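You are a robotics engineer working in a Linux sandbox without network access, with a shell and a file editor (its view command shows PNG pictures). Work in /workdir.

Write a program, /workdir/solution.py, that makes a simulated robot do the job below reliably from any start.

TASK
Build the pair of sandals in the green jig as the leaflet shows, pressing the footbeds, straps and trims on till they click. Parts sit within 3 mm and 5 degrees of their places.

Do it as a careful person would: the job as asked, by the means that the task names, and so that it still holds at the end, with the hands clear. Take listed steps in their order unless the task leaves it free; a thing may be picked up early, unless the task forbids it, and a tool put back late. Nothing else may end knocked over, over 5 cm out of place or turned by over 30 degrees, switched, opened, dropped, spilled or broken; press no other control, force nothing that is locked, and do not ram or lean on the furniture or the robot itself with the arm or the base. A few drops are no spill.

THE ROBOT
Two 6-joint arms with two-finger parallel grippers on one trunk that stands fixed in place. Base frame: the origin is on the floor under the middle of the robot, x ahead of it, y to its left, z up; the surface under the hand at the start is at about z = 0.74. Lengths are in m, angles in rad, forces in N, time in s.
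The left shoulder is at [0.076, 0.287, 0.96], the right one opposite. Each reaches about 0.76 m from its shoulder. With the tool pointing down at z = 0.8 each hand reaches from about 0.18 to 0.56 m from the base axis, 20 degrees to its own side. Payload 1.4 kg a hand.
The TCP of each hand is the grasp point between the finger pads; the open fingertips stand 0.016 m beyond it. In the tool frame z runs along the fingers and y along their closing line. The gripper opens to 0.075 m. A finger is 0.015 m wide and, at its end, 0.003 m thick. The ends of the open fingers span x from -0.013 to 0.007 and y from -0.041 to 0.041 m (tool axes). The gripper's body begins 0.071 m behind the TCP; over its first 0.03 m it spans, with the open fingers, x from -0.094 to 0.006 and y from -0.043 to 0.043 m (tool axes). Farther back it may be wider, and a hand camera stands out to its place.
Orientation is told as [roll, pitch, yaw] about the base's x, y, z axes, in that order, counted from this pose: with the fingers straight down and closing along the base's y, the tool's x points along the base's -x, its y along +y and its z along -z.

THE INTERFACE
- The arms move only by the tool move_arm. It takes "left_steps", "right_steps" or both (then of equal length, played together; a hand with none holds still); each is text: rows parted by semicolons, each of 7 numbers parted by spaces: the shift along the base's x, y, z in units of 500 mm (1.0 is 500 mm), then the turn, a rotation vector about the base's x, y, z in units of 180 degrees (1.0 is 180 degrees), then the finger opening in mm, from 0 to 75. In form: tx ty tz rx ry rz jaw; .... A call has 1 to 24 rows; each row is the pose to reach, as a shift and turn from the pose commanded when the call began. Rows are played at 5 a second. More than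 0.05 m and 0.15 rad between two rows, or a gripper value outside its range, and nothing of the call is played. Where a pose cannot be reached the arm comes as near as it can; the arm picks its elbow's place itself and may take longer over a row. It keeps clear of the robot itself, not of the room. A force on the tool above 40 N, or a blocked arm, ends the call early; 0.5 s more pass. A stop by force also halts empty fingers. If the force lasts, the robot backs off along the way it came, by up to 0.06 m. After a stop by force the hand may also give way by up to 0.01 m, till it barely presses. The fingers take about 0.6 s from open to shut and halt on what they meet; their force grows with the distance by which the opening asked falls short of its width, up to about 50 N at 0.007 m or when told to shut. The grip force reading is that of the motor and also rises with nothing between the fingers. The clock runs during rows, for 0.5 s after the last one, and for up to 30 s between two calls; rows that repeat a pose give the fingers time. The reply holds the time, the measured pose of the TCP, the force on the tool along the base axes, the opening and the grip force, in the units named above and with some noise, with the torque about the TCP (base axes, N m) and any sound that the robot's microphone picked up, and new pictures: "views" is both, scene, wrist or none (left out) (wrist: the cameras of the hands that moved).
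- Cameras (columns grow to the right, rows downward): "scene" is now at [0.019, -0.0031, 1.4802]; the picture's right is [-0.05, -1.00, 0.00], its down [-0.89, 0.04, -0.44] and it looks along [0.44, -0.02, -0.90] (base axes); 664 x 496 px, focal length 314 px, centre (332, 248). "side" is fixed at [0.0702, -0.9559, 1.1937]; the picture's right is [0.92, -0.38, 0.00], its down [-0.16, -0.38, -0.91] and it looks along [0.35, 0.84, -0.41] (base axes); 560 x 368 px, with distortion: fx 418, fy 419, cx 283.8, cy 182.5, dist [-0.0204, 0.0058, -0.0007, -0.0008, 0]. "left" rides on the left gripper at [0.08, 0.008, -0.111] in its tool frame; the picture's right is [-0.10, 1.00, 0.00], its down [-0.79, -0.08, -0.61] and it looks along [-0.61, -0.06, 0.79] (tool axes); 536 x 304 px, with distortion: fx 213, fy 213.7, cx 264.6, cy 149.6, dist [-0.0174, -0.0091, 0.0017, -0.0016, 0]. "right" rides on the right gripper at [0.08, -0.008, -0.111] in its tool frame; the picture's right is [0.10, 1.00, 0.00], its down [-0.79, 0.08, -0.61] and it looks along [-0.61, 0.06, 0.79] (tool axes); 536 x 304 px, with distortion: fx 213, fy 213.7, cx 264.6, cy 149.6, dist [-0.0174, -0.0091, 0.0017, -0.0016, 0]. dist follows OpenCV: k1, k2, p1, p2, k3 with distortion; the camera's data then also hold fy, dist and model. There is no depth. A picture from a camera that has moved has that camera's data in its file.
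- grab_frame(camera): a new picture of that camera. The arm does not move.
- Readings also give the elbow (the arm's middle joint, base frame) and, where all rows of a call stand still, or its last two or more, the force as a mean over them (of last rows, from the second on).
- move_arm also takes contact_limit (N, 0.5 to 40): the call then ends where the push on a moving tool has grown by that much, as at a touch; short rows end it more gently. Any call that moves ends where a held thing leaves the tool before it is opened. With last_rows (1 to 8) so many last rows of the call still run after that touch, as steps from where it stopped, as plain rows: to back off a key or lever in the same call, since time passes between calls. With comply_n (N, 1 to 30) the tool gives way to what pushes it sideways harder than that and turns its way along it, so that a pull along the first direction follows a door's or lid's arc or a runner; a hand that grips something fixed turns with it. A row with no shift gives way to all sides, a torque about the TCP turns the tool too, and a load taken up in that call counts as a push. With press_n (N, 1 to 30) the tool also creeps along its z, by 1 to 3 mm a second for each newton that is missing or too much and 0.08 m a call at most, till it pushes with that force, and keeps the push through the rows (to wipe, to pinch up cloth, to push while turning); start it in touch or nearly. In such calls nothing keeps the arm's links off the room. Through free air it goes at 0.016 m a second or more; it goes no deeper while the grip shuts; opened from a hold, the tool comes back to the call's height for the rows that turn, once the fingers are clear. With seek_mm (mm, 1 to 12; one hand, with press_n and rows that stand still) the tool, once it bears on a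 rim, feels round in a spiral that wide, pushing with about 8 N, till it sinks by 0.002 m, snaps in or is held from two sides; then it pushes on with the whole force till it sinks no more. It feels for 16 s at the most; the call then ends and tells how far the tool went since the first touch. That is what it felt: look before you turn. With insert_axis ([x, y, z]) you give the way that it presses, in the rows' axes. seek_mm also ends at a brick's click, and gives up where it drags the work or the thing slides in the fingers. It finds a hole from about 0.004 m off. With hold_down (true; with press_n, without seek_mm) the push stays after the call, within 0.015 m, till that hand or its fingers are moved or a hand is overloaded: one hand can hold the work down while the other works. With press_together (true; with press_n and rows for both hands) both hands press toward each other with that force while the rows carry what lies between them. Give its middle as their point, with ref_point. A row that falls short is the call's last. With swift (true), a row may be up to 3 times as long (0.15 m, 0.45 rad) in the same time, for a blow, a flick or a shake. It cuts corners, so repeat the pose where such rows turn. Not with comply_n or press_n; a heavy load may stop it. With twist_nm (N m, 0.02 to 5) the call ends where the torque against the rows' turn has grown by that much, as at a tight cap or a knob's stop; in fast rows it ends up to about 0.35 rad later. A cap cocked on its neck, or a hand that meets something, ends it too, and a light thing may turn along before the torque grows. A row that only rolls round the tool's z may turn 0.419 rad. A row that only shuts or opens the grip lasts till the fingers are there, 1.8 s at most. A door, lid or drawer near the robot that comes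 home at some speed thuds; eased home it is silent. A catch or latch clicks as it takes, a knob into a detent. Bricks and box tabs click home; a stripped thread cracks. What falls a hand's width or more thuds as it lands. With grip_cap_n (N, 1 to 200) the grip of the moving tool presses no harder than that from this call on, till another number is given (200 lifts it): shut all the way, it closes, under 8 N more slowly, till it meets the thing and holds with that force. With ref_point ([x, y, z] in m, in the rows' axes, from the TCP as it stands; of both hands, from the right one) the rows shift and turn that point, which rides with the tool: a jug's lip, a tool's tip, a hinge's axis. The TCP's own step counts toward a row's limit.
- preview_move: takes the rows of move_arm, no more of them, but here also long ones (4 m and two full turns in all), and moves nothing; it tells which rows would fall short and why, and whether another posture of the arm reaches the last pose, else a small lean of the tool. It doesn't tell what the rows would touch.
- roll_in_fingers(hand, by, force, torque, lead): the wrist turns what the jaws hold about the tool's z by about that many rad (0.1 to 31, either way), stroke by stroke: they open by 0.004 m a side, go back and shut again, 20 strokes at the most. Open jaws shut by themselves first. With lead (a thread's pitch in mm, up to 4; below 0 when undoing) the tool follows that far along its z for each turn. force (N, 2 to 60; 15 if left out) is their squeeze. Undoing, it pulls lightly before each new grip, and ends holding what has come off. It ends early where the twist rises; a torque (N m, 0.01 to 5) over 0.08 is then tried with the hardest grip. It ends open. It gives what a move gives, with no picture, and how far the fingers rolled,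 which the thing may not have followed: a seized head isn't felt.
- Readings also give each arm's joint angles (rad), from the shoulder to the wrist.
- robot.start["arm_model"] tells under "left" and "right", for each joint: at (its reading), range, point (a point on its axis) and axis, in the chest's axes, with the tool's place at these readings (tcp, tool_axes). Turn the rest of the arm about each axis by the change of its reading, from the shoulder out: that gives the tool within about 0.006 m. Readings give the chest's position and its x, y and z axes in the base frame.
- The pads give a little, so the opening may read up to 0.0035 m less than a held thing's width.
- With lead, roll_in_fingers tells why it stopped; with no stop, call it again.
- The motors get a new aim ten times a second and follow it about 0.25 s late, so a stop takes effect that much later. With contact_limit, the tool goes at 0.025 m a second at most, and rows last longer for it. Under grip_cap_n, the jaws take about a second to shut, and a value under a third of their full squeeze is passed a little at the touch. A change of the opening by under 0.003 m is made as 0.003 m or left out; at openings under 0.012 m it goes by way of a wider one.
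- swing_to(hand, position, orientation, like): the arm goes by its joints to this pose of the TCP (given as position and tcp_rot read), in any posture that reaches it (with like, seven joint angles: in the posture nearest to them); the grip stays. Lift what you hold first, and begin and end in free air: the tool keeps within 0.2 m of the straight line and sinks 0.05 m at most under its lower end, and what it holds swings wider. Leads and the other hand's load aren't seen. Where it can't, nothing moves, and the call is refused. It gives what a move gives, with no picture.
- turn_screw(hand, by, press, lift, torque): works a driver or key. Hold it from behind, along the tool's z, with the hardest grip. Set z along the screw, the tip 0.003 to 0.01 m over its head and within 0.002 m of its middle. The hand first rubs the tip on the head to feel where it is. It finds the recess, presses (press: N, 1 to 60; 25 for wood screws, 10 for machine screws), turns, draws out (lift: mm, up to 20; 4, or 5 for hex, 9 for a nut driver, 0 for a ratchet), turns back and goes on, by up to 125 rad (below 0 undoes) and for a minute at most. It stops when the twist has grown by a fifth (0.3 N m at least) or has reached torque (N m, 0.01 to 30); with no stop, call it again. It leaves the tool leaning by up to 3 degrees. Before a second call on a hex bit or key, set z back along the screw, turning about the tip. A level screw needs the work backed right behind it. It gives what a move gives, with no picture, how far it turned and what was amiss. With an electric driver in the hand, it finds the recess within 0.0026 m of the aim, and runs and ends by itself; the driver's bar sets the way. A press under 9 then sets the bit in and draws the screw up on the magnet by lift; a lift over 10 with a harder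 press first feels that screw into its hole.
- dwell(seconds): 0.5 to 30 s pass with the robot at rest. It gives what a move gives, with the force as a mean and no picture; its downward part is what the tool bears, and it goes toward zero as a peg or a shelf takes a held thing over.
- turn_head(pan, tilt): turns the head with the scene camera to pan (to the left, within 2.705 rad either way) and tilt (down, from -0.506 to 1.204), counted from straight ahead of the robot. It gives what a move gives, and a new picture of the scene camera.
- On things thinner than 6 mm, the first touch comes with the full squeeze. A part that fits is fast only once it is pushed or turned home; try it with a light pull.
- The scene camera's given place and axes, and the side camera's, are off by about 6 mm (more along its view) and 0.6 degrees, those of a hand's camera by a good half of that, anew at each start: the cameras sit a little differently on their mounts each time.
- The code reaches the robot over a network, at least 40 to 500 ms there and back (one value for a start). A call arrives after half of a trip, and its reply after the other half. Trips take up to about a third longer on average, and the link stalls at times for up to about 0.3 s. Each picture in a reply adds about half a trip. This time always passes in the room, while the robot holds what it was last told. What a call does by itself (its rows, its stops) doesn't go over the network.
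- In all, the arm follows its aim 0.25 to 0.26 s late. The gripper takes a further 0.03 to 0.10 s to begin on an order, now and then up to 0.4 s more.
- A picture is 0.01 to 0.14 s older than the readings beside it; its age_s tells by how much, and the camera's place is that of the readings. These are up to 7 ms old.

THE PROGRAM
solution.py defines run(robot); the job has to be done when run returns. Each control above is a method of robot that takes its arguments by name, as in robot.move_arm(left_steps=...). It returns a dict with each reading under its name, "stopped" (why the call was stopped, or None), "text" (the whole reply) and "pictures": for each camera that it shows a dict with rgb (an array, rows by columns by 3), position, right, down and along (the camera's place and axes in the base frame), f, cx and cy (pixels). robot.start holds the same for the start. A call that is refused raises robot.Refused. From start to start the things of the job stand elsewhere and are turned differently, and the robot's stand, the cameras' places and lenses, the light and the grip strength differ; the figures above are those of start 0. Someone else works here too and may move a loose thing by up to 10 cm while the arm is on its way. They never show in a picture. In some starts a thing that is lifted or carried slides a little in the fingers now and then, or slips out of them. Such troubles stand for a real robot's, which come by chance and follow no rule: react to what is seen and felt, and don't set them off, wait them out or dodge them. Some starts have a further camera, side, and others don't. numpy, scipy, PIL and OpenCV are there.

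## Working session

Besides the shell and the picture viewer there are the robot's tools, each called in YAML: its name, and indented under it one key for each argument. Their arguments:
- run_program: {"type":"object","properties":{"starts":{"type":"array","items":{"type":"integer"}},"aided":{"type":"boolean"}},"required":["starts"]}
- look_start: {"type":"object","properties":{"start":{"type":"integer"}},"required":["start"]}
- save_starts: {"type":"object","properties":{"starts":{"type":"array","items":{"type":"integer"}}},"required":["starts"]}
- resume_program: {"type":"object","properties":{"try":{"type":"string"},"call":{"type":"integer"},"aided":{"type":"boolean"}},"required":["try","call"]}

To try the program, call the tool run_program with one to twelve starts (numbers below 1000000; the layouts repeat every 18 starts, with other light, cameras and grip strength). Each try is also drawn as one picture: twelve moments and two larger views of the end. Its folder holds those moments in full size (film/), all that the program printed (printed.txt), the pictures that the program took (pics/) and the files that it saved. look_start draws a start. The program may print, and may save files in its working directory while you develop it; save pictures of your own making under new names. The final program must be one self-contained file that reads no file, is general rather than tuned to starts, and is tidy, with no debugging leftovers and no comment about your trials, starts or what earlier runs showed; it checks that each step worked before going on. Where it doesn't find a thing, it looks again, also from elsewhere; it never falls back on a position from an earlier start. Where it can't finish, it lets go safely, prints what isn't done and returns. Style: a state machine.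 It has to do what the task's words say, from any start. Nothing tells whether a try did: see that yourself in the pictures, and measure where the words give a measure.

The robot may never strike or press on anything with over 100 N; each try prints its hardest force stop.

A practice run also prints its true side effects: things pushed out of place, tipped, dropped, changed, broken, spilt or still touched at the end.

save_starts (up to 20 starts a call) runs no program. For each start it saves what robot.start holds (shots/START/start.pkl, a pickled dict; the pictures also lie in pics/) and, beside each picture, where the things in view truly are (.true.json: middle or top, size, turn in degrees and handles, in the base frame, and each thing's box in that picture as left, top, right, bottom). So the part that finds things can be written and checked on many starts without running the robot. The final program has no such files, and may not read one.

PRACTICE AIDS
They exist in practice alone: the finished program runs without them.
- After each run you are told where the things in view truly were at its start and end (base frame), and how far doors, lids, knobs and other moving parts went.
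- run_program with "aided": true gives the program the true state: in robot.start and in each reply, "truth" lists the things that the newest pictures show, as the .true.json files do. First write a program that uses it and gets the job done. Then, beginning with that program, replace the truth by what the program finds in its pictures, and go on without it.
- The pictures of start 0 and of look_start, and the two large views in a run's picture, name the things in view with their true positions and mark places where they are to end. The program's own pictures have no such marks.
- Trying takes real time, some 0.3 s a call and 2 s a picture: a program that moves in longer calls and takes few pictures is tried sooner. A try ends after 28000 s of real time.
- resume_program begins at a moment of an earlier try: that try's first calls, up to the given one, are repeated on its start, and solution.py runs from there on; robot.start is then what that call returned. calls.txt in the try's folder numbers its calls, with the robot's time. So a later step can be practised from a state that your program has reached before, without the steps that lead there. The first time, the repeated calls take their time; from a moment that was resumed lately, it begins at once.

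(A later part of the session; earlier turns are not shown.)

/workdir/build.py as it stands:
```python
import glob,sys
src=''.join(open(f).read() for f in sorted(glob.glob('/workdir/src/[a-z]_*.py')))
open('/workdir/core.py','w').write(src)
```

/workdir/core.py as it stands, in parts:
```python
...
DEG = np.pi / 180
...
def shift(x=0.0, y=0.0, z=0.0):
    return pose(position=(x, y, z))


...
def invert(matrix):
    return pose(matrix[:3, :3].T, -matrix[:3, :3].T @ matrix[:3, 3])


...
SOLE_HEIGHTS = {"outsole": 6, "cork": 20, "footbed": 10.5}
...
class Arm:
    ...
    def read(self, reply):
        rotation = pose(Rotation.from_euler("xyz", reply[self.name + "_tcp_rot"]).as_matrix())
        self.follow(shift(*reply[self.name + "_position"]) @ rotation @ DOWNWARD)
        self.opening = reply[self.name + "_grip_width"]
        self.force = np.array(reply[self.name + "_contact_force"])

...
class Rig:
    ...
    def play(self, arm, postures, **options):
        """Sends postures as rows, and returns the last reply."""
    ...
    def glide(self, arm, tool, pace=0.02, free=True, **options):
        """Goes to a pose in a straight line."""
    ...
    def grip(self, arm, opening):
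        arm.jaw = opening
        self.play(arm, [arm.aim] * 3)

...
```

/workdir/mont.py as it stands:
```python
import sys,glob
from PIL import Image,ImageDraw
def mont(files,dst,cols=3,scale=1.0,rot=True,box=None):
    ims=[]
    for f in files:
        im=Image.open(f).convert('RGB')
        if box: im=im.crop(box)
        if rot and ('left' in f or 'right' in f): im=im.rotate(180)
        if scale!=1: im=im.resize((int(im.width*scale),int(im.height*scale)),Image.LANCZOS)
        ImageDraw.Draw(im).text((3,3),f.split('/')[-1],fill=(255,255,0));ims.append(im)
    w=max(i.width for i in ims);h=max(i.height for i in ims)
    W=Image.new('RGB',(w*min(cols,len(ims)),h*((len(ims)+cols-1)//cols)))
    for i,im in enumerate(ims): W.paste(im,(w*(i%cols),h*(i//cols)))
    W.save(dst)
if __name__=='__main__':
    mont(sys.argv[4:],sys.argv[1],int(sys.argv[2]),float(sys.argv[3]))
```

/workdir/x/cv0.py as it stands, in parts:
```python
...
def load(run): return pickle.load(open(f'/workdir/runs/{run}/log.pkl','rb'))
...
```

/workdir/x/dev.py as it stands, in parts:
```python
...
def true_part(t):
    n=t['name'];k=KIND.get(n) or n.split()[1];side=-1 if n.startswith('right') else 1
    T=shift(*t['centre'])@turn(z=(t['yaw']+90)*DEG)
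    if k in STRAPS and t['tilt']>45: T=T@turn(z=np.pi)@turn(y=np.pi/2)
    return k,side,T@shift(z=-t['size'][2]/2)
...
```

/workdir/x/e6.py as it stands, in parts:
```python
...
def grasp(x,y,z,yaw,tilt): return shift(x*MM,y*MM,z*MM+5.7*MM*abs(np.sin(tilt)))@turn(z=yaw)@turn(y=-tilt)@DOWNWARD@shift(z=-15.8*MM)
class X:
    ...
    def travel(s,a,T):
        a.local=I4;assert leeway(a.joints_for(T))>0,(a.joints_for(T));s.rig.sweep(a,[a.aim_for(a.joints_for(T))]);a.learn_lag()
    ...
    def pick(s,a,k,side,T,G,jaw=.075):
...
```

```bash
cd /workdir; cat src/f_arm.py
```

```text
def hunt(picture, bodies, frame, doubt, enough, others=(), tries=40):
    """Fits from guesses all over a wide prior, till one of them is borne out."""
    guesses = np.random.default_rng(1).normal(size=(tries, doubt.shape[1]))
    guesses[0] = 0
    best = Estimate(frame, doubt)
    for guess in guesses:
        found = fit([picture], bodies, frame @ from_vector(doubt @ guess), doubt * 0.6, others)
        if found.support * found.length > best.support * best.length:
            best = found
        if best.support > enough:
            break
    return fit([picture], bodies, best.pose, doubt * 0.6, others) if best.support else best


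# ---------------------------------------------------------------- where the hands truly are

WIDEST = 0.075
BACKLASH = 0.003
# Of each joint: its offset, its give under load (rad per N m) and its lag behind the last motion.
USUAL_ERRORS = np.array([[0, 0, 0, 0, 0, 0], [0, 0.7, 0.5, 9, 12, 7.5], [-2, 0, 0, 0, -1, -1]]) / 1000
ERROR_SPREADS = np.array([[20, 15, 15, 40, 40, 40], [0.01, 1, 1.5, 4, 4, 3], [1, 0.3, 0.3, 0.5, 1, 1]]) / 1000
# The same for how far the readings trail the command, and how much that scatters from move to move.
USUAL_LAGS = np.array([[0, 0, 0, 0, 0, 0], [0, 0, 0, 0, 0, 0], [2.2, 7, 5, 3, 0.8, 3]]) / 1000
LAG_SPREADS = np.array([[5, 6, 6, 6, 6, 6], [0, 1.5, 2, 5, 5, 5], [1, 3, 3, 2, 1, 1.5]]) / 1000
LAG_SCATTER = np.array([1, 2, 3.5, 2.5, 1, 1]) / 1000


def box(x0, x1, y0, y1, z0, z1):
    return np.array(list(itertools.product((x0, x1), (y0, y1), (z0, z1)))) * MM


class Arm:
    """One arm: its readings, what it was last told, and the errors that lie between readings and truth."""

    def __init__(self, side, reply):
        self.side, self.name = side, NAMES[side]
        self.errors, self.base, self.local = USUAL_ERRORS, np.eye(4), np.eye(4)
        self.joints, self.slack, self.load = None, np.zeros(6), np.zeros(6)
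        self.read(reply)
        self.aim, self.jaw = self.joints, min(self.opening, WIDEST)
        self.lags, self.lag_covariance = USUAL_LAGS, LAG_SPREADS.T[:, None] ** 2 * np.eye(3)
        self.given_mount = invert(chain(side, self.joints)[0]) @ Picture(reply["pictures"][self.name]).pose
        self.fingertips = Estimate(invert(self.given_mount), reframe(self.given_mount) @ spread((2.2, 2.2, 4.5), 0.2))
        self.mount = self.given_mount

    def read(self, reply):
        rotation = pose(Rotation.from_euler("xyz", reply[self.name + "_tcp_rot"]).as_matrix())
        self.follow(shift(*reply[self.name + "_position"]) @ rotation @ DOWNWARD)
        self.opening = reply[self.name + "_grip_width"]
        self.force = np.array(reply[self.name + "_contact_force"])

    def follow(self, reading):
        joints = solve(self.side, reading)
        if self.joints is not None:
            self.slack = np.clip(self.slack + (joints - self.joints) / BACKLASH, -1, 1)
        self.joints = joints

    def causes(self, joints):
        slack = np.clip(self.slack + (joints - self.joints) / BACKLASH, -1, 1)
        return np.array([np.ones(6), weight_torques(self.side, joints) + self.load, slack])

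    @property
    def tool(self):
        joints = self.joints + (self.errors * self.causes(self.joints)).sum(0)
        return self.local @ self.base @ chain(self.side, joints)[0]

    def joints_for(self, tool):
        """The readings at which the tool truly has this pose."""
        true = solve(self.side, invert(self.local @ self.base) @ tool)
        joints = true - (self.errors * self.causes(self.joints)).sum(0)
        return true - (self.errors * self.causes(joints)).sum(0)

    def aim_for(self, joints):
        return joints + (self.lags * self.causes(joints)).sum(0)

    def learn_lag(self):
        """A Kalman step for each joint, after a move through free air."""
        causes = self.causes(self.joints).T
        self.lag_covariance[:, 0, 0] += (0.3 * LAG_SCATTER) ** 2
        pull = np.einsum("jab,jb->ja", self.lag_covariance, causes)
        gain = pull / ((pull * causes).sum(1) + LAG_SCATTER ** 2)[:, None]
        miss = np.clip(self.aim - self.aim_for(self.joints), -0.02, 0.02)
        self.lags = self.lags + (gain * miss[:, None]).T
        self.lag_covariance = self.lag_covariance - gain[:, :, None] * pull[:, None]

    def picture(self, reply):
        picture = Picture(reply["pictures"][self.name])
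        self.follow(picture.pose @ invert(self.given_mount))
        picture.pose = self.tool @ self.mount
        width = 500 * self.opening + 27
        picture.block(apply(self.tool, box(-94, 8, -width, width, -56, -110)), 2)
        picture.block(apply(self.tool, box(-94, 8, -45, 45, -66, -130)), 2)
        return picture

    def find_fingers(self, picture):
        """Measures how the camera sits on the hand, from the fingers' outlines."""
        found = fit([picture], fingers(np.eye(4), self.opening), picture.pose @ self.fingertips.pose,
                    self.fingertips.doubt)
        if found.support > 0.6:
            self.fingertips = Estimate(invert(picture.pose) @ found.pose, found.doubt, found.support)
            self.mount = invert(self.fingertips.pose)


class Calibration:
    """Finds the arms' errors and the jig's pose from all that the hands' cameras have seen of the jig.

    The unknowns: six of the jig and the trunk, then for each arm its joints' errors, its camera and its base.
    """

    JIG_DOUBT = spread((15, 15, 0), (0, 0, 2))[:, [0, 1, 5]]
    TRUNK_DOUBT = reframe(shift(z=LINKS[0, 2])) @ spread((0, 0, 4), (0.5, 1.2, 0))[:, 2:5]
    OWN = {1: slice(6, 36), -1: slice(36, 66)}

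    def __init__(self, arms, jig):
        self.arms, self.first_guess, self.jig = arms, jig, jig
        self.sightings = []
        self.state, self.covariance = np.zeros(66), np.eye(66)

    @staticmethod
    def base_doubt(arm):
        return reframe(shift(*LINKS[0] * (1, arm.side, 1))) @ spread(2, 0.25)

    def predict(self, arm, joints, causes):
        """The jig as the camera should see it, how that depends on the unknowns, and its scatter."""
        joints = joints + (arm.errors * causes).sum(0)
        tool = arm.base @ chain(arm.side, joints)[0]
        at_base, at_tool = reframe(invert(self.jig) @ arm.base), reframe(invert(self.jig) @ tool)
        motions = at_base @ screws(arm.side, joints)
        slopes = np.zeros((6, len(self.state)))
        slopes[:, :6] = np.c_[self.JIG_DOUBT, -at_base @ self.TRUNK_DOUBT]
        slopes[:, self.OWN[arm.side]] = np.hstack([*(-motions * (causes * ERROR_SPREADS)[:, None]),
                                                   at_tool @ arm.fingertips.doubt, -at_base @ self.base_doubt(arm)])
        scatter = np.c_[motions * (0.0008, 0.0003, 0.0003, 0.0005, 0.0006, 0.0006), at_tool @ spread(0.25, 0.08)]
        return invert(tool @ arm.mount) @ self.jig, slopes, scatter @ scatter.T

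    def doubt(self, arm):
        """How unsure the jig's pose is from where the camera stands now."""
        _, slopes, scatter = self.predict(arm, arm.joints, arm.causes(arm.joints))
        return np.linalg.cholesky(slopes @ self.covariance @ slopes.T + scatter)

    def add(self, arm, picture, found):
        self.sightings.append((arm, arm.joints, arm.causes(arm.joints), invert(picture.pose) @ found.pose,
                               found.doubt @ found.doubt.T))
        for _ in range(2 if len(self.sightings) < 12 else 1):
            self.improve()

    def improve(self):
        information, pull = np.eye(len(self.state)), -self.state
        for arm, joints, causes, seen, noise in self.sightings:
            due, slopes, scatter = self.predict(arm, joints, causes)
            miss = to_vector(invert(due) @ seen)
            weights = np.linalg.inv(noise + scatter)
            if len(self.sightings) > 12:
                weights /= 1 + miss @ weights @ miss / 40
            information += slopes.T @ weights @ slopes
            pull = pull + slopes.T @ weights @ miss
        self.covariance = np.linalg.inv(information)
        self.state = self.state + self.covariance @ pull
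        self.jig = self.first_guess @ from_vector(self.JIG_DOUBT @ self.state[:3])
        for arm in self.arms:
            errors, camera, base = np.split(self.state[self.OWN[arm.side]], (18, 24))
            arm.errors = USUAL_ERRORS + errors.reshape(3, 6) * ERROR_SPREADS
            arm.mount = invert(arm.fingertips.pose @ from_vector(arm.fingertips.doubt @ camera))
            arm.base = from_vector(self.TRUNK_DOUBT @ self.state[3:6] + self.base_doubt(arm) @ base)


# ---------------------------------------------------------------- moving

class Rig:
    """The robot's controls, told in true poses."""

    def __init__(self, robot):
        self.robot = robot
        self.arms = {side: Arm(side, robot.start) for side in SIDES}
        self.clicks = 0

    def call(self, control, **arguments):
        reply = getattr(self.robot, control)(**arguments)
        for arm in self.arms.values():
            arm.read(reply)
        self.clicks += reply["text"].count("click")
        return reply

    def play(self, arm, postures, **options):
        """Sends postures as rows, and returns the last reply."""
        for first in range(0, len(postures), 24):
            batch = postures[first:first + 24]
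            start, *tools = chain(arm.side, [arm.aim, *batch])[0]
            rows = [[*offset(start, tool) / np.repeat((0.5, np.pi), 3), arm.jaw / MM] for tool in tools]
            text = "; ".join(" ".join(f"{value:.6f}" for value in row) for row in rows)
            reply = self.call("move_arm", **{arm.name + "_steps": text}, **options)
            arm.aim = batch[-1]
            if reply["stopped"]:
                arm.aim = arm.aim_for(arm.joints)
                break
        return reply

    def sweep(self, arm, aims, pace=0.04, **options):
        """Goes through these commands, by the joints, in rows of at most `pace`."""
        postures = [arm.aim]
        for aim in aims:
            tools = chain(arm.side, np.linspace(postures[-1], aim, 21))[0]
            steps = np.array([offset(a, b) for a, b in zip(tools, tools[1:])])
            count = 20 * max(norm(steps[:, :3]).max() / pace, norm(steps[:, 3:]).max() / 0.135)
            postures += list(np.linspace(postures[-1], aim, int(count) + 2)[1:])
        return self.play(arm, postures[1:], **options)

    def glide(self, arm, tool, pace=0.02, free=True, **options):
        """Goes to a pose in a straight line."""
        start = arm.tool
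        way = offset(start, tool)
        shares = np.linspace(0, 1, int(max(norm(way[:3]) / 0.02, norm(way[3:]) / 0.1)) + 2)[1:]
        reply = self.sweep(arm, [arm.aim_for(arm.joints_for(displaced(start, way * share))) for share in shares],
                           pace, **options)
        if free and not reply["stopped"]:
            arm.learn_lag()
        return reply

    def steer(self, arm, tool, across=1 * MM, upright=2 * MM, tries=4, pace=0.02):
        """Glides to a pose, and corrects till it is near enough."""
        for _ in range(tries):
            self.glide(arm, tool, pace)
            miss = offset(arm.tool, tool)
            if norm(miss[:2]) < across and abs(miss[2]) < upright:
                break

    def grip(self, arm, opening):
        arm.jaw = opening
        self.play(arm, [arm.aim] * 3)

    def bear_down(self, arm, point, force, pace=0.008):
        """Sets the command so far beyond the present posture that the hand pushes straight down on a point."""
        arm.load = np.zeros(6)
        resting = arm.aim_for(arm.joints)
        load = torques(arm.side, arm.joints, apply(invert(arm.base), point), (0, 0, force))
        reply = self.sweep(arm, [resting - load / STIFFNESS], pace)
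        arm.load = load
        return reply

    def look(self, arm):
        return arm.picture(self.robot.grab_frame(camera=arm.name))
```

```bash
cd /workdir; cat x/dev.py x/e6.py
```

```text
# ---- dev helpers
import pickle,time,os
np.set_printoptions(precision=1,suppress=True,linewidth=200)
KIND={'toe strap':'toe','instep strap':'instep','ankle strap':'ankle','leather flower':'flower','dress buckle':'buckle','dome stud':'dome'}
def true_part(t):
    n=t['name'];k=KIND.get(n) or n.split()[1];side=-1 if n.startswith('right') else 1
    T=shift(*t['centre'])@turn(z=(t['yaw']+90)*DEG)
    if k in STRAPS and t['tilt']>45: T=T@turn(z=np.pi)@turn(y=np.pi/2)
    return k,side,T@shift(z=-t['size'][2]/2)
class Tap:
    def __init__(s,robot): s.r=robot;s.start=robot.start;s.Refused=robot.Refused;s.log=[dict(n='start',a={},o=dict(robot.start))];s.last=robot.start
    def __getattr__(s,n):
        def f(**a):
            o=getattr(s.r,n)(**a);s.last=o;s.log.append(dict(n=n,a=a,o=dict(o)));return o
        return f
    def save(s): pickle.dump(s.log,open('log.pkl','wb'))
def draw(P,bodies,r=75,z=3,others=(),centre=None,count=900):
    c=Contour(P,bodies,others,count)
    u=centre if centre is not None else (c.pixels.min(0)+c.pixels.max(0))/2 if len(c.pixels) else P.centre
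    rx,ry=(r,r) if np.isscalar(r) else r
    M=np.array([[-z,0,rx*z+u[0]*z],[0,-z,ry*z+u[1]*z]],float)
    im=cv2.warpAffine(np.clip(P.rgb,0,255).astype(np.uint8),M,(int(2*rx*z),int(2*ry*z)),flags=cv2.INTER_CUBIC)
    if len(c.pixels):
      for p in c.pixels@M[:,:2].T+M[:,2]:
        x,y=np.rint(p).astype(int)
        if 0<=x<im.shape[1] and 0<=y<im.shape[0]: im[y,x]=(0,255,255)
    return im
I4=np.eye(4)
PARK={s:shift(.12,.6*s,1.0)@turn(z=1.3*s)@DOWNWARD for s in SIDES}
def grasp(x,y,z,yaw,tilt): return shift(x*MM,y*MM,z*MM+5.7*MM*abs(np.sin(tilt)))@turn(z=yaw)@turn(y=-tilt)@DOWNWARD@shift(z=-15.8*MM)
class X:
    def __init__(s,robot):
        s.rig=Rig(robot);s.placed=[];s.n=0
        s.truth=[true_part(t) for t in robot.start['truth']]
    def travel(s,a,T):
        a.local=I4;assert leeway(a.joints_for(T))>0,(a.joints_for(T));s.rig.sweep(a,[a.aim_for(a.joints_for(T))]);a.learn_lag()
    def save(s,P,bodies,others=()):
        s.n+=1;cv2.imwrite('o%03d.png'%s.n,draw(P,bodies,(200,130),2,others,centre=(268,150),count=1500)[...,::-1])
    def locate(s,a,P,others=(),add=True):
        a.local=I4;P.pose=a.tool@a.mount;C=s.C;O=fingers(a.tool,a.opening)+[(S,a.tool@T) for S,T in others]
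        B=[(JIG,I4)]+s.placed
        f=hunt(P,B,C.jig,C.doubt(a)*1.5,.7,O) if sum(x[0] is a for x in C.sightings)<2 else fit([P],B,C.jig,C.doubt(a)*3,O,count=700)
        if f.support>.5:
            rel=invert(a.tool)@f.pose;e=offset(a.tool,C.jig@invert(rel))*1000
            if add: C.add(a,P,f)
            a.local=C.jig@invert(rel)@invert(a.tool);P.pose=a.tool@a.mount
            return f.support,e
        return f.support,None
    def setup(s):
        rig=s.rig;st=rig.robot.start
        for a in rig.arms.values(): a.find_fingers(a.picture(st));s.travel(a,PARK[a.side])
        P=Picture(rig.call('turn_head',pan=0.,tilt=1.)['pictures']['scene'])
        b=cv2.GaussianBlur(P.rgb,(0,0),1.5);v,u=np.nonzero((b[...,1]>b[...,0]*1.02)&(b[...,1]>b[...,2]*.95)&(b[...,1]>60))
        d=np.c_[(np.c_[u,v]-P.centre)/P.focal,np.ones(len(u))]@P.pose[:3,:3].T;Q=P.pose[:3,3]+d*((.746-P.pose[2,3])/d[:,2])[:,None]
        Q=Q[(abs(Q[:,1])<.25)&(Q[:,0]>.2)&(Q[:,0]<.75)];m=np.median(Q,0)
        for i in range(5): m=Q[(abs(Q-m)<.15).all(1)].mean(0)
        f=fit([P],[(JIG,I4)],shift(*m[:2],TABLE+PLATE*MM),spread((10,10,.01),(.01,.01,2)));print('jig',f.support,to_vector(f.pose)*1000)
        s.C=Calibration(list(rig.arms.values()),shift(*f.pose[:2,3],TABLE+PLATE*MM)@turn(z=heading(f.pose)))
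        for a in rig.arms.values():
            for x,y,z,yaw,t in [(-.08,.06,.16,0,.15),(-.06,-.05,.1,-.6,.3),(-.1,.05,.08,.5,.1),(0,.08,.1,-1,.25),(-.04,0,.07,0,.4)]:
                T=s.C.jig@shift(x,y*a.side,z)@turn(z=yaw*a.side)@turn(y=-t)@DOWNWARD
                if leeway(a.joints_for(T))<.03: print('skip');continue
                s.travel(a,T);P=rig.look(a);r=s.locate(a,P)
            print(a.name,r);s.travel(a,a.tool@shift(z=-.1));s.travel(a,PARK[a.side])
    def pick(s,a,k,side,T,G,jaw=.075):
        rig=s.rig;S=shape_of(k,side);a.jaw=jaw
        s.travel(a,shift(z=.13)@T@G);rig.glide(a,shift(z=.05)@T@G)
        P=rig.look(a);f=hunt(P,[(S,I4)],T,spread((12,12,2),(.5,.5,2)),.7,fingers(a.tool,a.opening),10);T=f.pose
        rig.steer(a,shift(z=.018)@T@G)
        P=rig.look(a);f=fit([P],[(S,I4)],T,spread((2,2,1.5),(.5,.5,1)),fingers(a.tool,a.opening));T=f.pose;s.save(P,[(S,T)],fingers(a.tool,a.opening))
        rig.steer(a,T@G,upright=.7*MM,pace=.006)
        H=invert(a.tool)@T;print('pick',k,'%.2f'%f.support,'miss',offset(T@G,a.tool)*1000,'z',T[2,3]*1000)
        rig.grip(a,0);rig.glide(a,shift(z=.1)@a.tool,.015)
        P=rig.look(a);f=fit([P],[(S,I4)],a.tool@H,spread((2,2,1),(2,2,3)),fingers(a.tool,a.opening));s.save(P,[(S,f.pose)],fingers(a.tool,a.opening))
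        print('  held w=%.1f sup %.2f'%(a.opening*1000,f.support),to_vector(invert(a.tool@H)@f.pose)*1000)
        return invert(a.tool)@f.pose
    def where(s,a,k,side,H,goal,add=True):
        S=shape_of(k,side);P=s.rig.look(a);r=s.locate(a,P,[(S,H)],add);W=[(JIG,s.C.jig)]+[(q,s.C.jig@T) for q,T in s.placed]
        f=fit([P],[(S,I4)],a.tool@H,spread(.7,1),fingers(a.tool,a.opening)+W);s.save(P,[(S,f.pose)]+W,fingers(a.tool,a.opening))
        print('  look: jig %.2f'%r[0],r[1],'held %.2f'%f.support,to_vector(invert(a.tool@H)@f.pose)*1000,'rel',to_vector(invert(goal)@f.pose)*1000)
        return invert(a.tool)@f.pose
    def place(s,a,k,side,H,entry,offsets,forces,target=None):
        rig=s.rig;goal=s.C.jig@(seat(k,side) if target is None else target);rel=lambda:to_vector(invert(goal)@a.tool@H)*1000
        at=lambda x,y,z:goal@shift(x*MM,y*MM,z*MM)@invert(H)
        s.travel(a,at(0,0,110 if k in SOLE_HEIGHTS else 70));rig.steer(a,at(0,0,entry+12))
        H=s.where(a,k,side,H,goal)
        for x,y in offsets:
            rig.steer(a,at(x,y,entry+5),across=.5*MM)
            if (x,y)==offsets[0]: H=s.where(a,k,side,H,goal);rig.steer(a,at(x,y,entry+3),across=.5*MM)
            r0=rel();rig.glide(a,at(x,y,-2),.003,free=False);print(' try',x,y,r0[:3],'->',rel(),a.force)
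            if rel()[2]<entry-3: break
        c=rig.clicks
        for F in forces:
            o=rig.bear_down(a,(a.tool@H)[:3,3]+[a.tool[0,3]-(a.tool@H)[0,3] if k in SOLE_HEIGHTS else 0,0,0],F);print('  F',F,rel(),a.force,o['stopped'] or '',[l for l in o['text'].split('\n') if not l.startswith(('left','right','ch','head','clock'))])
            if rig.clicks>c: break
        rig.bear_down(a,a.tool[:3,3],0.5,.02);H=s.where(a,k,side,H,goal,False);a.load=np.zeros(6)
        T=a.tool@H;rig.grip(a,min(a.opening+.014,.075));rig.glide(a,shift(z=.045)@a.tool,.01)
        S=shape_of(k,side);P=rig.look(a);s.locate(a,P,[(S,invert(a.tool)@T)]);W=[(JIG,s.C.jig)]+[(q,s.C.jig@T) for q,T in s.placed]
        f=fit([P],[(S,I4)],T,spread(1.5,1),fingers(a.tool,a.opening)+W);s.save(P,[(S,f.pose)]+W,fingers(a.tool,a.opening));print('  placed %.2f'%f.support,to_vector(invert(goal)@f.pose)*1000)
        s.placed.append((S,invert(s.C.jig)@f.pose));rig.glide(a,shift(z=.07)@a.tool);return s.placed[-1][1]
    def find(s,k,side=None,i=0): return [T for kk,sd,T in s.truth if kk==k and side in(None,sd)][i]
    def checkpoint(s,name):
        r=s.rig.robot;s.rig.robot=None;pickle.dump(s,open('/tmp/ck_%s.pkl'%name,'wb')) if 0 else 0;s.rig.robot=r;print('== checkpoint',name,len(r.log)-1)
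def run(robot):
    robot=Tap(robot);x=X(robot);L,R=x.rig.arms[1],x.rig.arms[-1]
    try:
        x.setup()
        H=x.pick(L,'outsole',1,x.find('outsole',1),grasp(-24,4,.5,3*DEG,.2))
        T=x.place(L,'outsole',1,H,5,[(0,0)],[2]);x.travel(L,PARK[1]);x.checkpoint('outsole')
        H=x.pick(R,'cork',1,x.find('cork',1),grasp(-24,4,6,3*DEG,.3))
        T=x.place(R,'cork',1,H,29,[(3,0),(2,0),(1,0),(0,0),(0,.7),(0,-.7)],[2,5],T@shift(z=.006));x.travel(R,PARK[-1]);x.checkpoint('cork')
        H=x.pick(L,'footbed',1,x.find('footbed',1),grasp(-24,4,1.5,3*DEG,.35))
        T=x.place(L,'footbed',1,H,9,[(3,0),(2,0),(1,0),(0,0),(0,.7),(0,-.7)],[2,5,10,15,20,25,30,35],T@shift(z=.02));x.checkpoint('footbed')
        H=x.pick(L,'instep',1,x.find('instep'),grasp(0,0,14,0,.15))
        T=x.place(L,'instep',1,H,7.6,[(0,3),(0,2),(0,1),(0,0),(.7,0),(-.7,0)],[2,5,10,15,20,25,30,35],T@invert(seat('footbed',1))@seat('instep',1));x.checkpoint('instep')
        B=x.find('buckle');B=B@turn(z=np.pi) if abs(heading(B))>np.pi/2 else B
        H=x.pick(L,'buckle',1,B,grasp(0,0,1.5,0,.15),.05)
        T=x.place(L,'buckle',1,H,4.8,[(0,3),(0,2),(0,1),(0,0),(.7,0),(-.7,0)],[2,5,10,15,20,25,30,35],T@invert(seat('instep',1))@seat('buckle',1))
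        x.travel(L,PARK[1])
    finally: robot.save()
```

View /workdir/start0/pics/000_scene.png

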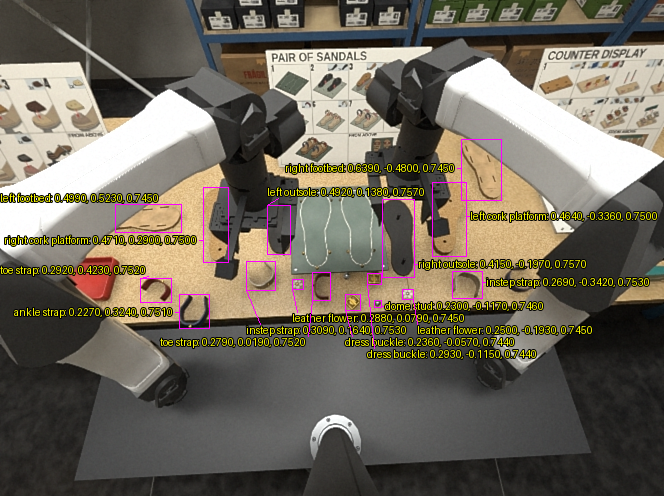

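```bash
cd /workdir; ls runs/011_start3 runs/011_start3/film; cat runs/011_start3/printed.txt | head -30; cat runs/011_start3/calls.txt | cut -c1-200 | sed -n 25,70p; python3 -c "
import json
for t in json.load(open('shots/3/pics/000_scene.true.json')): print(t)
" | head -30
```

```text
runs/011_start3:
calls.txt
film
film.png
log.pkl
o001.png
o002.png
o003.png
o004.png
o005.png
o006.png
o007.png
o008.png
pics
printed.txt
solution.py

runs/011_start3/film:
00_0s.png
01_9s.png
02_23s.png
03_33s.png
04_43s.png
05_57s.png
06_69s.png
07_82s.png
08_93s.png
09_100s.png
10_116s.png
11_129s.png
jig 0.7443117500584391 [448.7  27.6 746.5  -0.    0.   -4.7]
left (np.float64(0.8831428215540874), array([-0.5, -0. , -0.3, -0.1, -2.4,  2.3]))
right (np.float64(0.8906272126045834), array([-0.5, -0.1,  0.1, -3.9,  0.2, -1. ]))
pick outsole 0.93 miss [-0.2  0.1 -0.5  0.2 -0.  -2.9] z 742.097430339044
  held w=0.0 sup 0.07 [ -0.3  -2.    0.3  -9.6  31.5 115.2]
  look: jig 0.86 [-1.2 -2.8  1.  -6.1  1.  -2.8] held 0.02 [ 0.   0.3 -0.  -1.  -0.   3.4] rel [ -3.3 -15.5  22.8 -52.1   2.1 -10.6]
  look: jig 0.88 [-1.4 -0.9 -0.1 -1.3  2.2 -1.9] held 0.33 [  0.2   0.7  -0.3   0.5   0.1 -24.3] rel [ -6.4   7.1   4.1  13.9  24.6 -20.9]
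 try 0 0 [-0.4  3.2  7.9] -> [-5.3  3.5  0.6  9.3 15.5  0.6] [-5.3  3.4  8.8]
  F 2 [-5.   3.7  1.3 10.4 13.9  0.9] [-1.5 -0.5  6.7]  []
  look: jig 0.86 [-1.1 -1.1  0.1 -0.8  1.2 -2.4] held 0.45 [ 0.9 -1.5  0.5 11.8 11.4  3.1] rel [-4.3  1.7  1.5 22.1 24.5  4.9]
  placed 0.45 [-3.5  1.1  1.7 23.1 28.8 -0.4]
== checkpoint outsole 63
pick cork 0.78 miss [ 1.3  0.2  1.4 -2.2 -5.   0.2] z 738.7785820852146
  held w=55.8 sup 0.71 [  0.3  -0.4   0.  -14.7  -0.8   1.2]
Traceback (most recent call last):
  File "solution.py", line 989, in run
    T=x.place(R,'cork',1,H,29,[(3,0),(2,0),(1,0),(0,0),(0,.7),(0,-.7)],[2,5],T@shift(z=.006));x.travel(R,PARK[-1]);x.checkpoint('cork')
  File "solution.py", line 963, in place
    s.travel(a,at(0,0,110 if k in SOLE_HEIGHTS else 70));rig.steer(a,at(0,0,entry+12))
    ~~~~~~~~^^^^^^^^^^^^^^^^^^^^^^^^^^^^^^^^^^^^^^^^^^^^
  File "solution.py", line 914, in travel
    a.local=I4;assert leeway(a.joints_for(T))>0,(a.joints_for(T));s.rig.sweep(a,[a.aim_for(a.joints_for(T))]);a.learn_lag()
                      ^^^^^^^^^^^^^^^^^^^^^^^^^
AssertionError: [ 0.8  1.2 -1.3  1.5 -0.2  0.8]
25 50.1 s grab_frame
26 51.7 s move_arm
27 57.2 s move_arm
28 61.2 s move_arm
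29 63.0 s move_arm
30 63.2 s grab_frame
31 65.6 s move_arm
32 66.6 s move_arm
33 66.9 s grab_frame
34 68.7 s move_arm
35 69.6 s move_arm
36 70.7 s move_arm
37 73.6 s move_arm
38 77.5 s move_arm
39 77.8 s grab_frame
40 79.6 s move_arm
41 81.5 s move_arm
42 82.5 s move_arm
43 83.5 s move_arm
44 84.4 s move_arm
45 84.7 s grab_frame
46 86.0 s move_arm
47 86.9 s move_arm
48 88.1 s move_arm
49 89.1 s move_arm
50 89.3 s grab_frame
51 90.6 s move_arm
52 91.5 s move_arm
53 92.5 s move_arm
54 93.5 s move_arm
55 95.4 s move_arm
56 96.6 s move_arm
57 97.5 s move_arm
58 97.8 s grab_frame
59 99.6 s move_arm
60 101.8 s move_arm
61 102.0 s grab_frame
62 103.8 s move_arm
63 108.9 s move_arm
64 112.5 s move_arm
65 114.3 s move_arm
66 114.5 s grab_frame
67 115.9 s move_arm
68 116.8 s move_arm
69 117.9 s move_arm
70 118.8 s move_arm
time_s
things
```

```bash
cd /workdir; python3 -c "
import json
for t in json.load(open('shots/3/pics/000_scene.true.json'))['things']: print({k:v for k,v in t.items() if k!='box'})
" | cut -c1-220| head -30; python3 mont.py v/a.png 2 1 runs/011_start3/o001.png runs/011_start3/o002.png runs/011_start3/o007.png runs/011_start3/o008.png; python3 - <<E
import pickle
L=pickle.load(open('runs/011_start3/log.pkl','rb'))
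for i in range(33,40):
    l=L[i];print(i,l['n'],str(l['a'])[:300]); print(l['o']['text'][:1200] if i in(37,38) else '')
    if 'truth' in l['o']: print([t for t in l['o']['truth'] if t['name']=='left outsole'])
E
```

```text
{'name': 'left outsole', 'centre': [0.447, 0.193, 0.757], 'size': [0.086, 0.235, 0.035], 'yaw': -79.0, 'tilt': 0, 'foot_top_z': [0.74, 0.775]}
{'name': 'left cork platform', 'centre': [0.468, -0.3, 0.75], 'size': [0.086, 0.235, 0.02], 'yaw': -90.0, 'tilt': 0, 'foot_top_z': [0.74, 0.76]}
{'name': 'right outsole', 'centre': [0.457, -0.181, 0.757], 'size': [0.086, 0.235, 0.035], 'yaw': -88.0, 'tilt': 0, 'foot_top_z': [0.74, 0.775]}
{'name': 'right cork platform', 'centre': [0.52, 0.337, 0.75], 'size': [0.086, 0.235, 0.02], 'yaw': -86.0, 'tilt': 0, 'foot_top_z': [0.74, 0.76]}
{'name': 'left footbed', 'centre': [0.567, 0.485, 0.745], 'size': [0.086, 0.235, 0.011], 'yaw': -76.0, 'tilt': 0, 'foot_top_z': [0.74, 0.751]}
{'name': 'toe strap', 'centre': [0.269, 0.359, 0.752], 'size': [0.065, 0.024, 0.042], 'yaw': -57.0, 'tilt': 90, 'foot_top_z': [0.74, 0.764]}
{'name': 'leather flower', 'centre': [0.353, 0.355, 0.745], 'size': [0.027, 0.027, 0.01], 'yaw': 125.0, 'tilt': 0, 'foot_top_z': [0.74, 0.749]}
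{'name': 'instep strap', 'centre': [0.295, 0.244, 0.769], 'size': [0.063, 0.026, 0.058], 'yaw': -90.0, 'tilt': 0, 'foot_top_z': [0.74, 0.798]}
{'name': 'dress buckle', 'centre': [0.251, 0.257, 0.744], 'size': [0.034, 0.029, 0.009], 'yaw': 88.0, 'tilt': 0, 'foot_top_z': [0.74, 0.749]}
{'name': 'ankle strap', 'centre': [0.262, 0.515, 0.751], 'size': [0.062, 0.022, 0.076], 'yaw': -52.0, 'tilt': 90, 'foot_top_z': [0.74, 0.762]}
{'name': 'dome stud', 'centre': [0.278, 0.043, 0.746], 'size': [0.016, 0.016, 0.012], 'yaw': -61.0, 'tilt': 0, 'foot_top_z': [0.74, 0.752]}
{'name': 'right footbed', 'centre': [0.567, -0.418, 0.745], 'size': [0.086, 0.235, 0.011], 'yaw': -97.0, 'tilt': 0, 'foot_top_z': [0.74, 0.751]}
{'name': 'toe strap', 'centre': [0.269, -0.173, 0.752], 'size': [0.065, 0.024, 0.042], 'yaw': -64.0, 'tilt': 90, 'foot_top_z': [0.74, 0.764]}
{'name': 'leather flower', 'centre': [0.313, -0.363, 0.745], 'size': [0.027, 0.027, 0.01], 'yaw': 131.0, 'tilt': 0, 'foot_top_z': [0.74, 0.749]}
{'name': 'instep strap', 'centre': [0.375, -0.522, 0.753], 'size': [0.063, 0.026, 0.058], 'yaw': 178.0, 'tilt': 90, 'foot_top_z': [0.74, 0.766]}
{'name': 'dress buckle', 'centre': [0.267, 0.148, 0.744], 'size': [0.034, 0.029, 0.009], 'yaw': -23.0, 'tilt': 0, 'foot_top_z': [0.74, 0.749]}
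33 grab_frame {'camera': 'left'}

[{'name': 'left outsole', 'centre': [0.496, 0.218, 0.757], 'size': [0.086, 0.235, 0.035], 'yaw': -80.0, 'tilt': 0, 'foot_top_z': [0.74, 0.775]}]
34 move_arm {'left_steps': '-0.000525 0.000188 -0.010513 -0.000801 0.000101 -0.000530 75.000000; -0.001193 0.000406 -0.020987 -0.001601 0.000199 -0.001061 75.000000; -0.002005 0.000652 -0.031419 -0.002402 0.000295 -0.001593 75.000000; -0.002960 0.000926 -0.041808 -0.003203 0.000387 -0.002125 75.000000'}

[{'name': 'left outsole', 'centre': [0.496, 0.218, 0.757], 'size': [0.086, 0.235, 0.035], 'yaw': -80.0, 'tilt': 0, 'foot_top_z': [0.74, 0.775]}]
35 move_arm {'left_steps': '0.000424 -0.000196 -0.000722 -0.000608 -0.000131 -0.000072 75.000000'}

[{'name': 'left outsole', 'centre': [0.496, 0.218, 0.757], 'size': [0.086, 0.235, 0.035], 'yaw': -80.0, 'tilt': 0, 'foot_top_z': [0.74, 0.775]}]
36 move_arm {'left_steps': '0.002081 -0.001235 0.000225 0.001018 -0.001036 -0.000703 75.000000'}

[{'name': 'left outsole', 'centre': [0.496, 0.218, 0.757], 'size': [0.086, 0.235, 0.035], 'yaw': -80.0, 'tilt': 0, 'foot_top_z': [0.74, 0.775]}]
37 move_arm {'left_steps': '0.000000 0.000000 0.000000 0.000000 0.000000 0.000000 0.000000; 0.000000 0.000000 0.000000 0.000000 0.000000 0.000000 0.000000; 0.000000 0.000000 0.000000 0.000000 0.000000 0.000000 0.000000'}
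clock: 73.6
left_position: [0.4684, 0.2165, 0.759]
left_tcp_rot: [0.031, -0.192, 0.203]
left_contact_force: [4.1, -1.3, 0.8]
left_mean force: [0.13, -0.06, 0.64]
left_moment: [0.0, 0.15, 0.08]
left_grip_width: 0.0285
left_finger_force: 47.7
left_joint angles: [0.202, 0.794, 0.0, 1.611, 0.571, 1.674, 0.398]
left_elbow: [0.264, 0.2581, 1.145]
right_position: [0.1166, -0.5898, 1.0051]
right_tcp_rot: [-0.016, 0.037, -1.356]
right_contact_force: [0.5, 0.4, -1.1]
right_mean force: [0.18, -0.46, 0.03]
right_moment: [-0.02, 0.02, 0.01]
right_grip_width: 0.0749
right_finger_force: 0.0
right_joint angles: [-1.367, 0.3, 0.0, 1.386, 1.492, 1.587, -0.01]
right_elbow: [0.08, -0.396, 1.2119]
left joints allow a turn about the tool's z of: [2.443, -1.571]
chest position: [-0.0001, -0.0, 0.9601]
chest axes: [[1.0, 0.0, 0.0], [0.0, 1.0, 0.0], [0.0, 0.0, 1.0]]
head pan, tilt: [0.0, 0.998]
[{'name': 'left outsole', 'centre': [0.495, 0.218, 0.758], 'size': [0.086, 0.235, 0.035], 'yaw': -79.0, 'tilt': 0, 'foot_top_z': [0.74, 0.775]}]
38 move_arm {'left_steps': '0.004695 0.001303 0.026626 -0.000289 -0.002671 0.000048 0.000000; 0.008491 0.002809 0.053388 -0.000566 -0.005344 0.000097 0.000000; 0.008706 0.002862 0.073347 -0.000584 -0.005359 0.000095 0.000000; 0.008402 0.003020 0.093389 -0.000602 -0.005374 0.000092 0.000000; 0.008620 0.003073 0.
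clock: 77.5
left_position: [0.4687, 0.2162, 0.861]
left_tcp_rot: [0.03, -0.194, 0.197]
left_contact_force: [-0.2, 0.4, 0.5]
left_moment: [-0.01, -0.02, -0.04]
left_grip_width: 0.0
left_finger_force: 43.8
left_joint angles: [0.202, 0.623, 0.0, 1.463, 0.888, 1.672, 0.394]
left_elbow: [0.2309, 0.2649, 1.174]
right_position: [0.1167, -0.5904, 1.0048]
right_tcp_rot: [-0.018, 0.037, -1.356]
right_contact_force: [0.3, 0.5, 0.0]
right_moment: [0.01, 0.01, 0.01]
right_grip_width: 0.0749
right_finger_force: 0.0
right_joint angles: [-1.367, 0.3, 0.0, 1.386, 1.491, 1.588, -0.01]
right_elbow: [0.08, -0.396, 1.2119]
left joints allow a turn about the tool's z of: [2.443, -1.571]
chest position: [-0.0001, -0.0, 0.9601]
chest axes: [[1.0, 0.0, 0.0], [0.0, 1.0, 0.0], [0.0, 0.0, 1.0]]
head pan, tilt: [0.0, 0.998]
stopped in row 10 (left hand): the held thing left the tool; the commanded pose is now the measured one
[{'name': 'left outsole', 'centre': [0.528, 0.144, 0.76], 'size': [0.086, 0.235, 0.035], 'yaw': 122.0, 'tilt': 155, 'foot_top_z': [0.719, 0.8]}]
39 grab_frame {'camera': 'left'}

[{'name': 'left outsole', 'centre': [0.528, 0.144, 0.76], 'size': [0.086, 0.235, 0.035], 'yaw': 122.0, 'tilt': 156, 'foot_top_z': [0.719, 0.8]}]
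```

View /workdir/v/a.png

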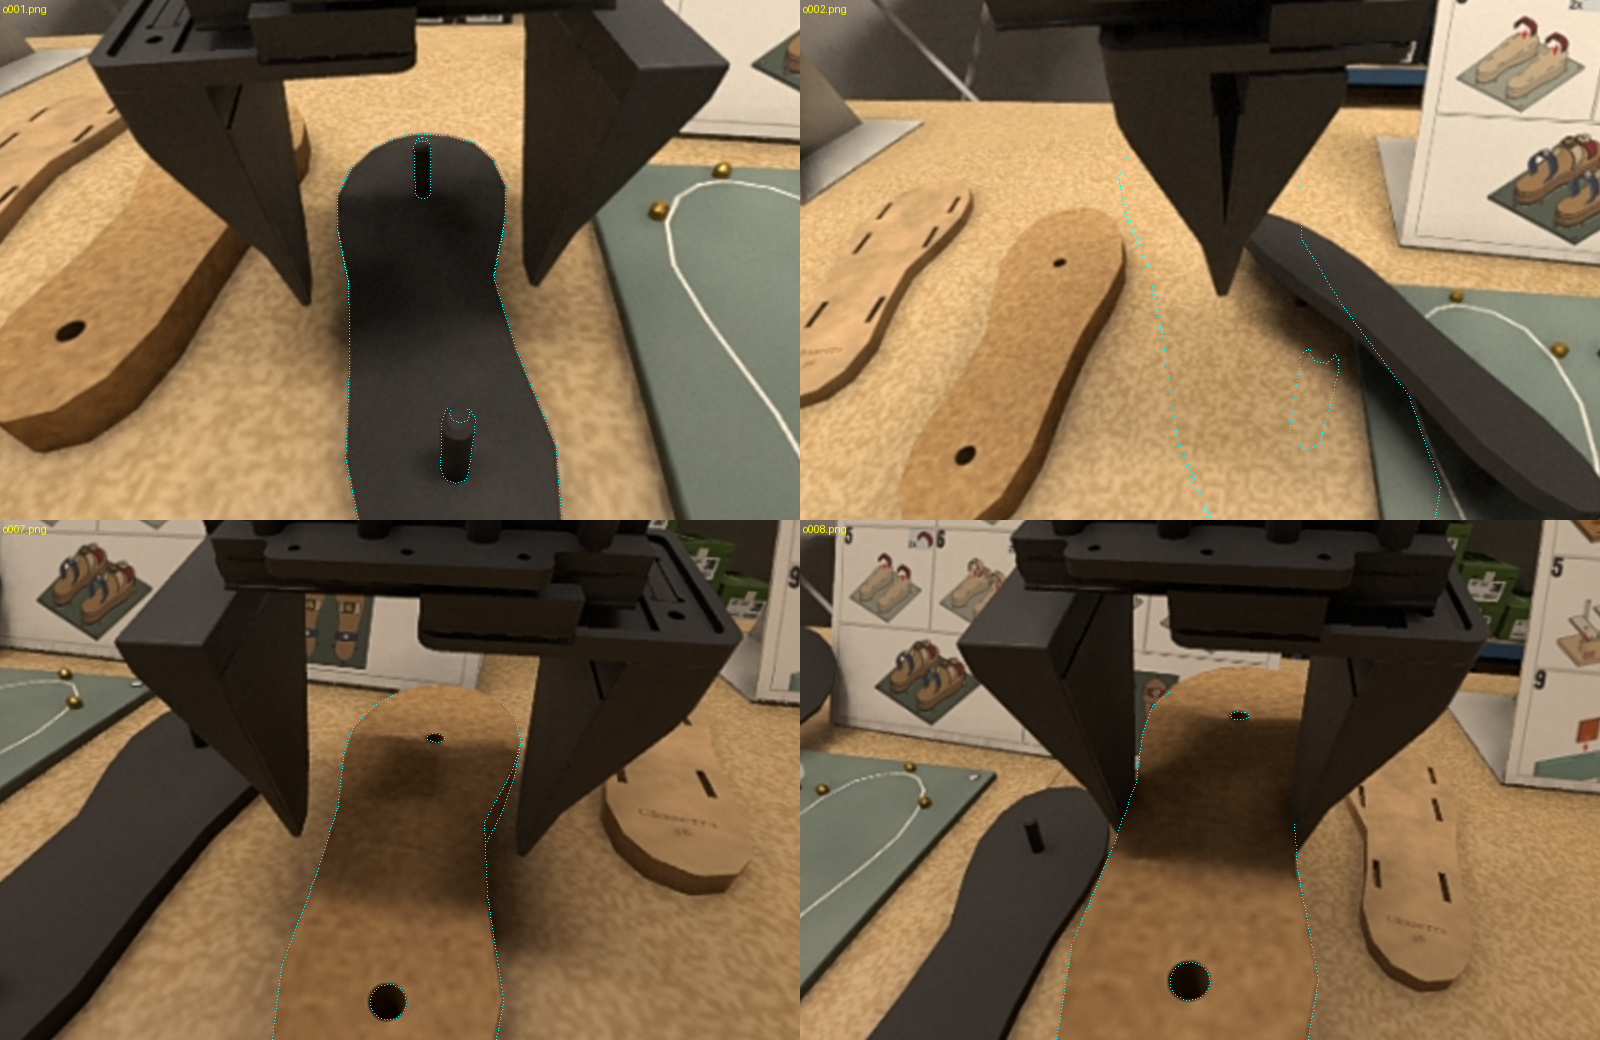

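```bash
cd /workdir; python3 - <<'E'
s=open('x/dev.py').read()
old=s[s.index('class Tap:'):s.index('def draw')]
new='''class Tap:
    def __init__(s,robot,replay=None):
        s.r=robot;s.Refused=robot.Refused;s.old=pickle.load(open('/workdir/runs/%s/log.pkl'%replay[0],'rb'))[:replay[1]+1] if replay else []
        s.start=s.old[0]['o'] if replay else robot.start;s.log=[dict(n='start',a={},o=dict(s.start))];s.last=s.start
    def __getattr__(s,n):
        def f(**a):
            k=len(s.log)
            if k<len(s.old):
                assert s.old[k]['n']==n,(k,n,s.old[k]['n'])
                if s.old[k]['a']!=a: print('replay differs',k)
                o=s.old[k]['o']
            else: o=getattr(s.r,n)(**a)
            s.last=o;s.log.append(dict(n=n,a=a,o=dict(o)));return o
        return f
    def save(s): pickle.dump(s.log,open('log.pkl','wb'))
'''
open('x/dev.py','w').write(s.replace(old,new))
s=open('x/e6.py').read()
s=s.replace("def pick(s,a,k,side,T,G,jaw=.075):","def pick(s,a,k,side,T,G,jaw=.075,caps=(10,20)):")
s=s.replace("rig.grip(a,0);rig.glide(a,shift(z=.1)@a.tool,.015)","""a.jaw=0
        for c in caps:
            o=rig.play(a,[a.aim]*3,grip_cap_n=c);print('  cap',c,a.opening*1000,o[a.name+'_finger_force'],a.force)
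        rig.glide(a,shift(z=.07)@a.tool,.015)""")
s=s.replace("s.travel(a,at(0,0,110 if k in SOLE_HEIGHTS else 70))","s.travel(a,at(0,0,65))")
s=s.replace("s.placed.append((S,invert(s.C.jig)@f.pose));rig.glide(a,shift(z=.07)@a.tool)","print('  truth',[(t['centre'],t['foot_top_z']) for t in rig.robot.last['truth'] if true_part(t)[0]==k]);s.placed.append((S,invert(s.C.jig)@f.pose));rig.glide(a,shift(z=.03)@a.tool)")
s=s.replace("grasp(-24,4,.5,3*DEG,.2))","grasp(-24,4,-2.5,3*DEG,.1),caps=(6,12))")
s=s.replace("grasp(-24,4,6,3*DEG,.3))","grasp(-24,4,6,3*DEG,.5))")
s=s.replace("grasp(-24,4,1.5,3*DEG,.35))","grasp(-24,4,0,3*DEG,.35),caps=(10,15,20))")
open('x/e6.py','w').write(s)
E
python3 build.py; cat core.py x/dev.py x/e6.py > solution.py
```

```text
(no output)
```

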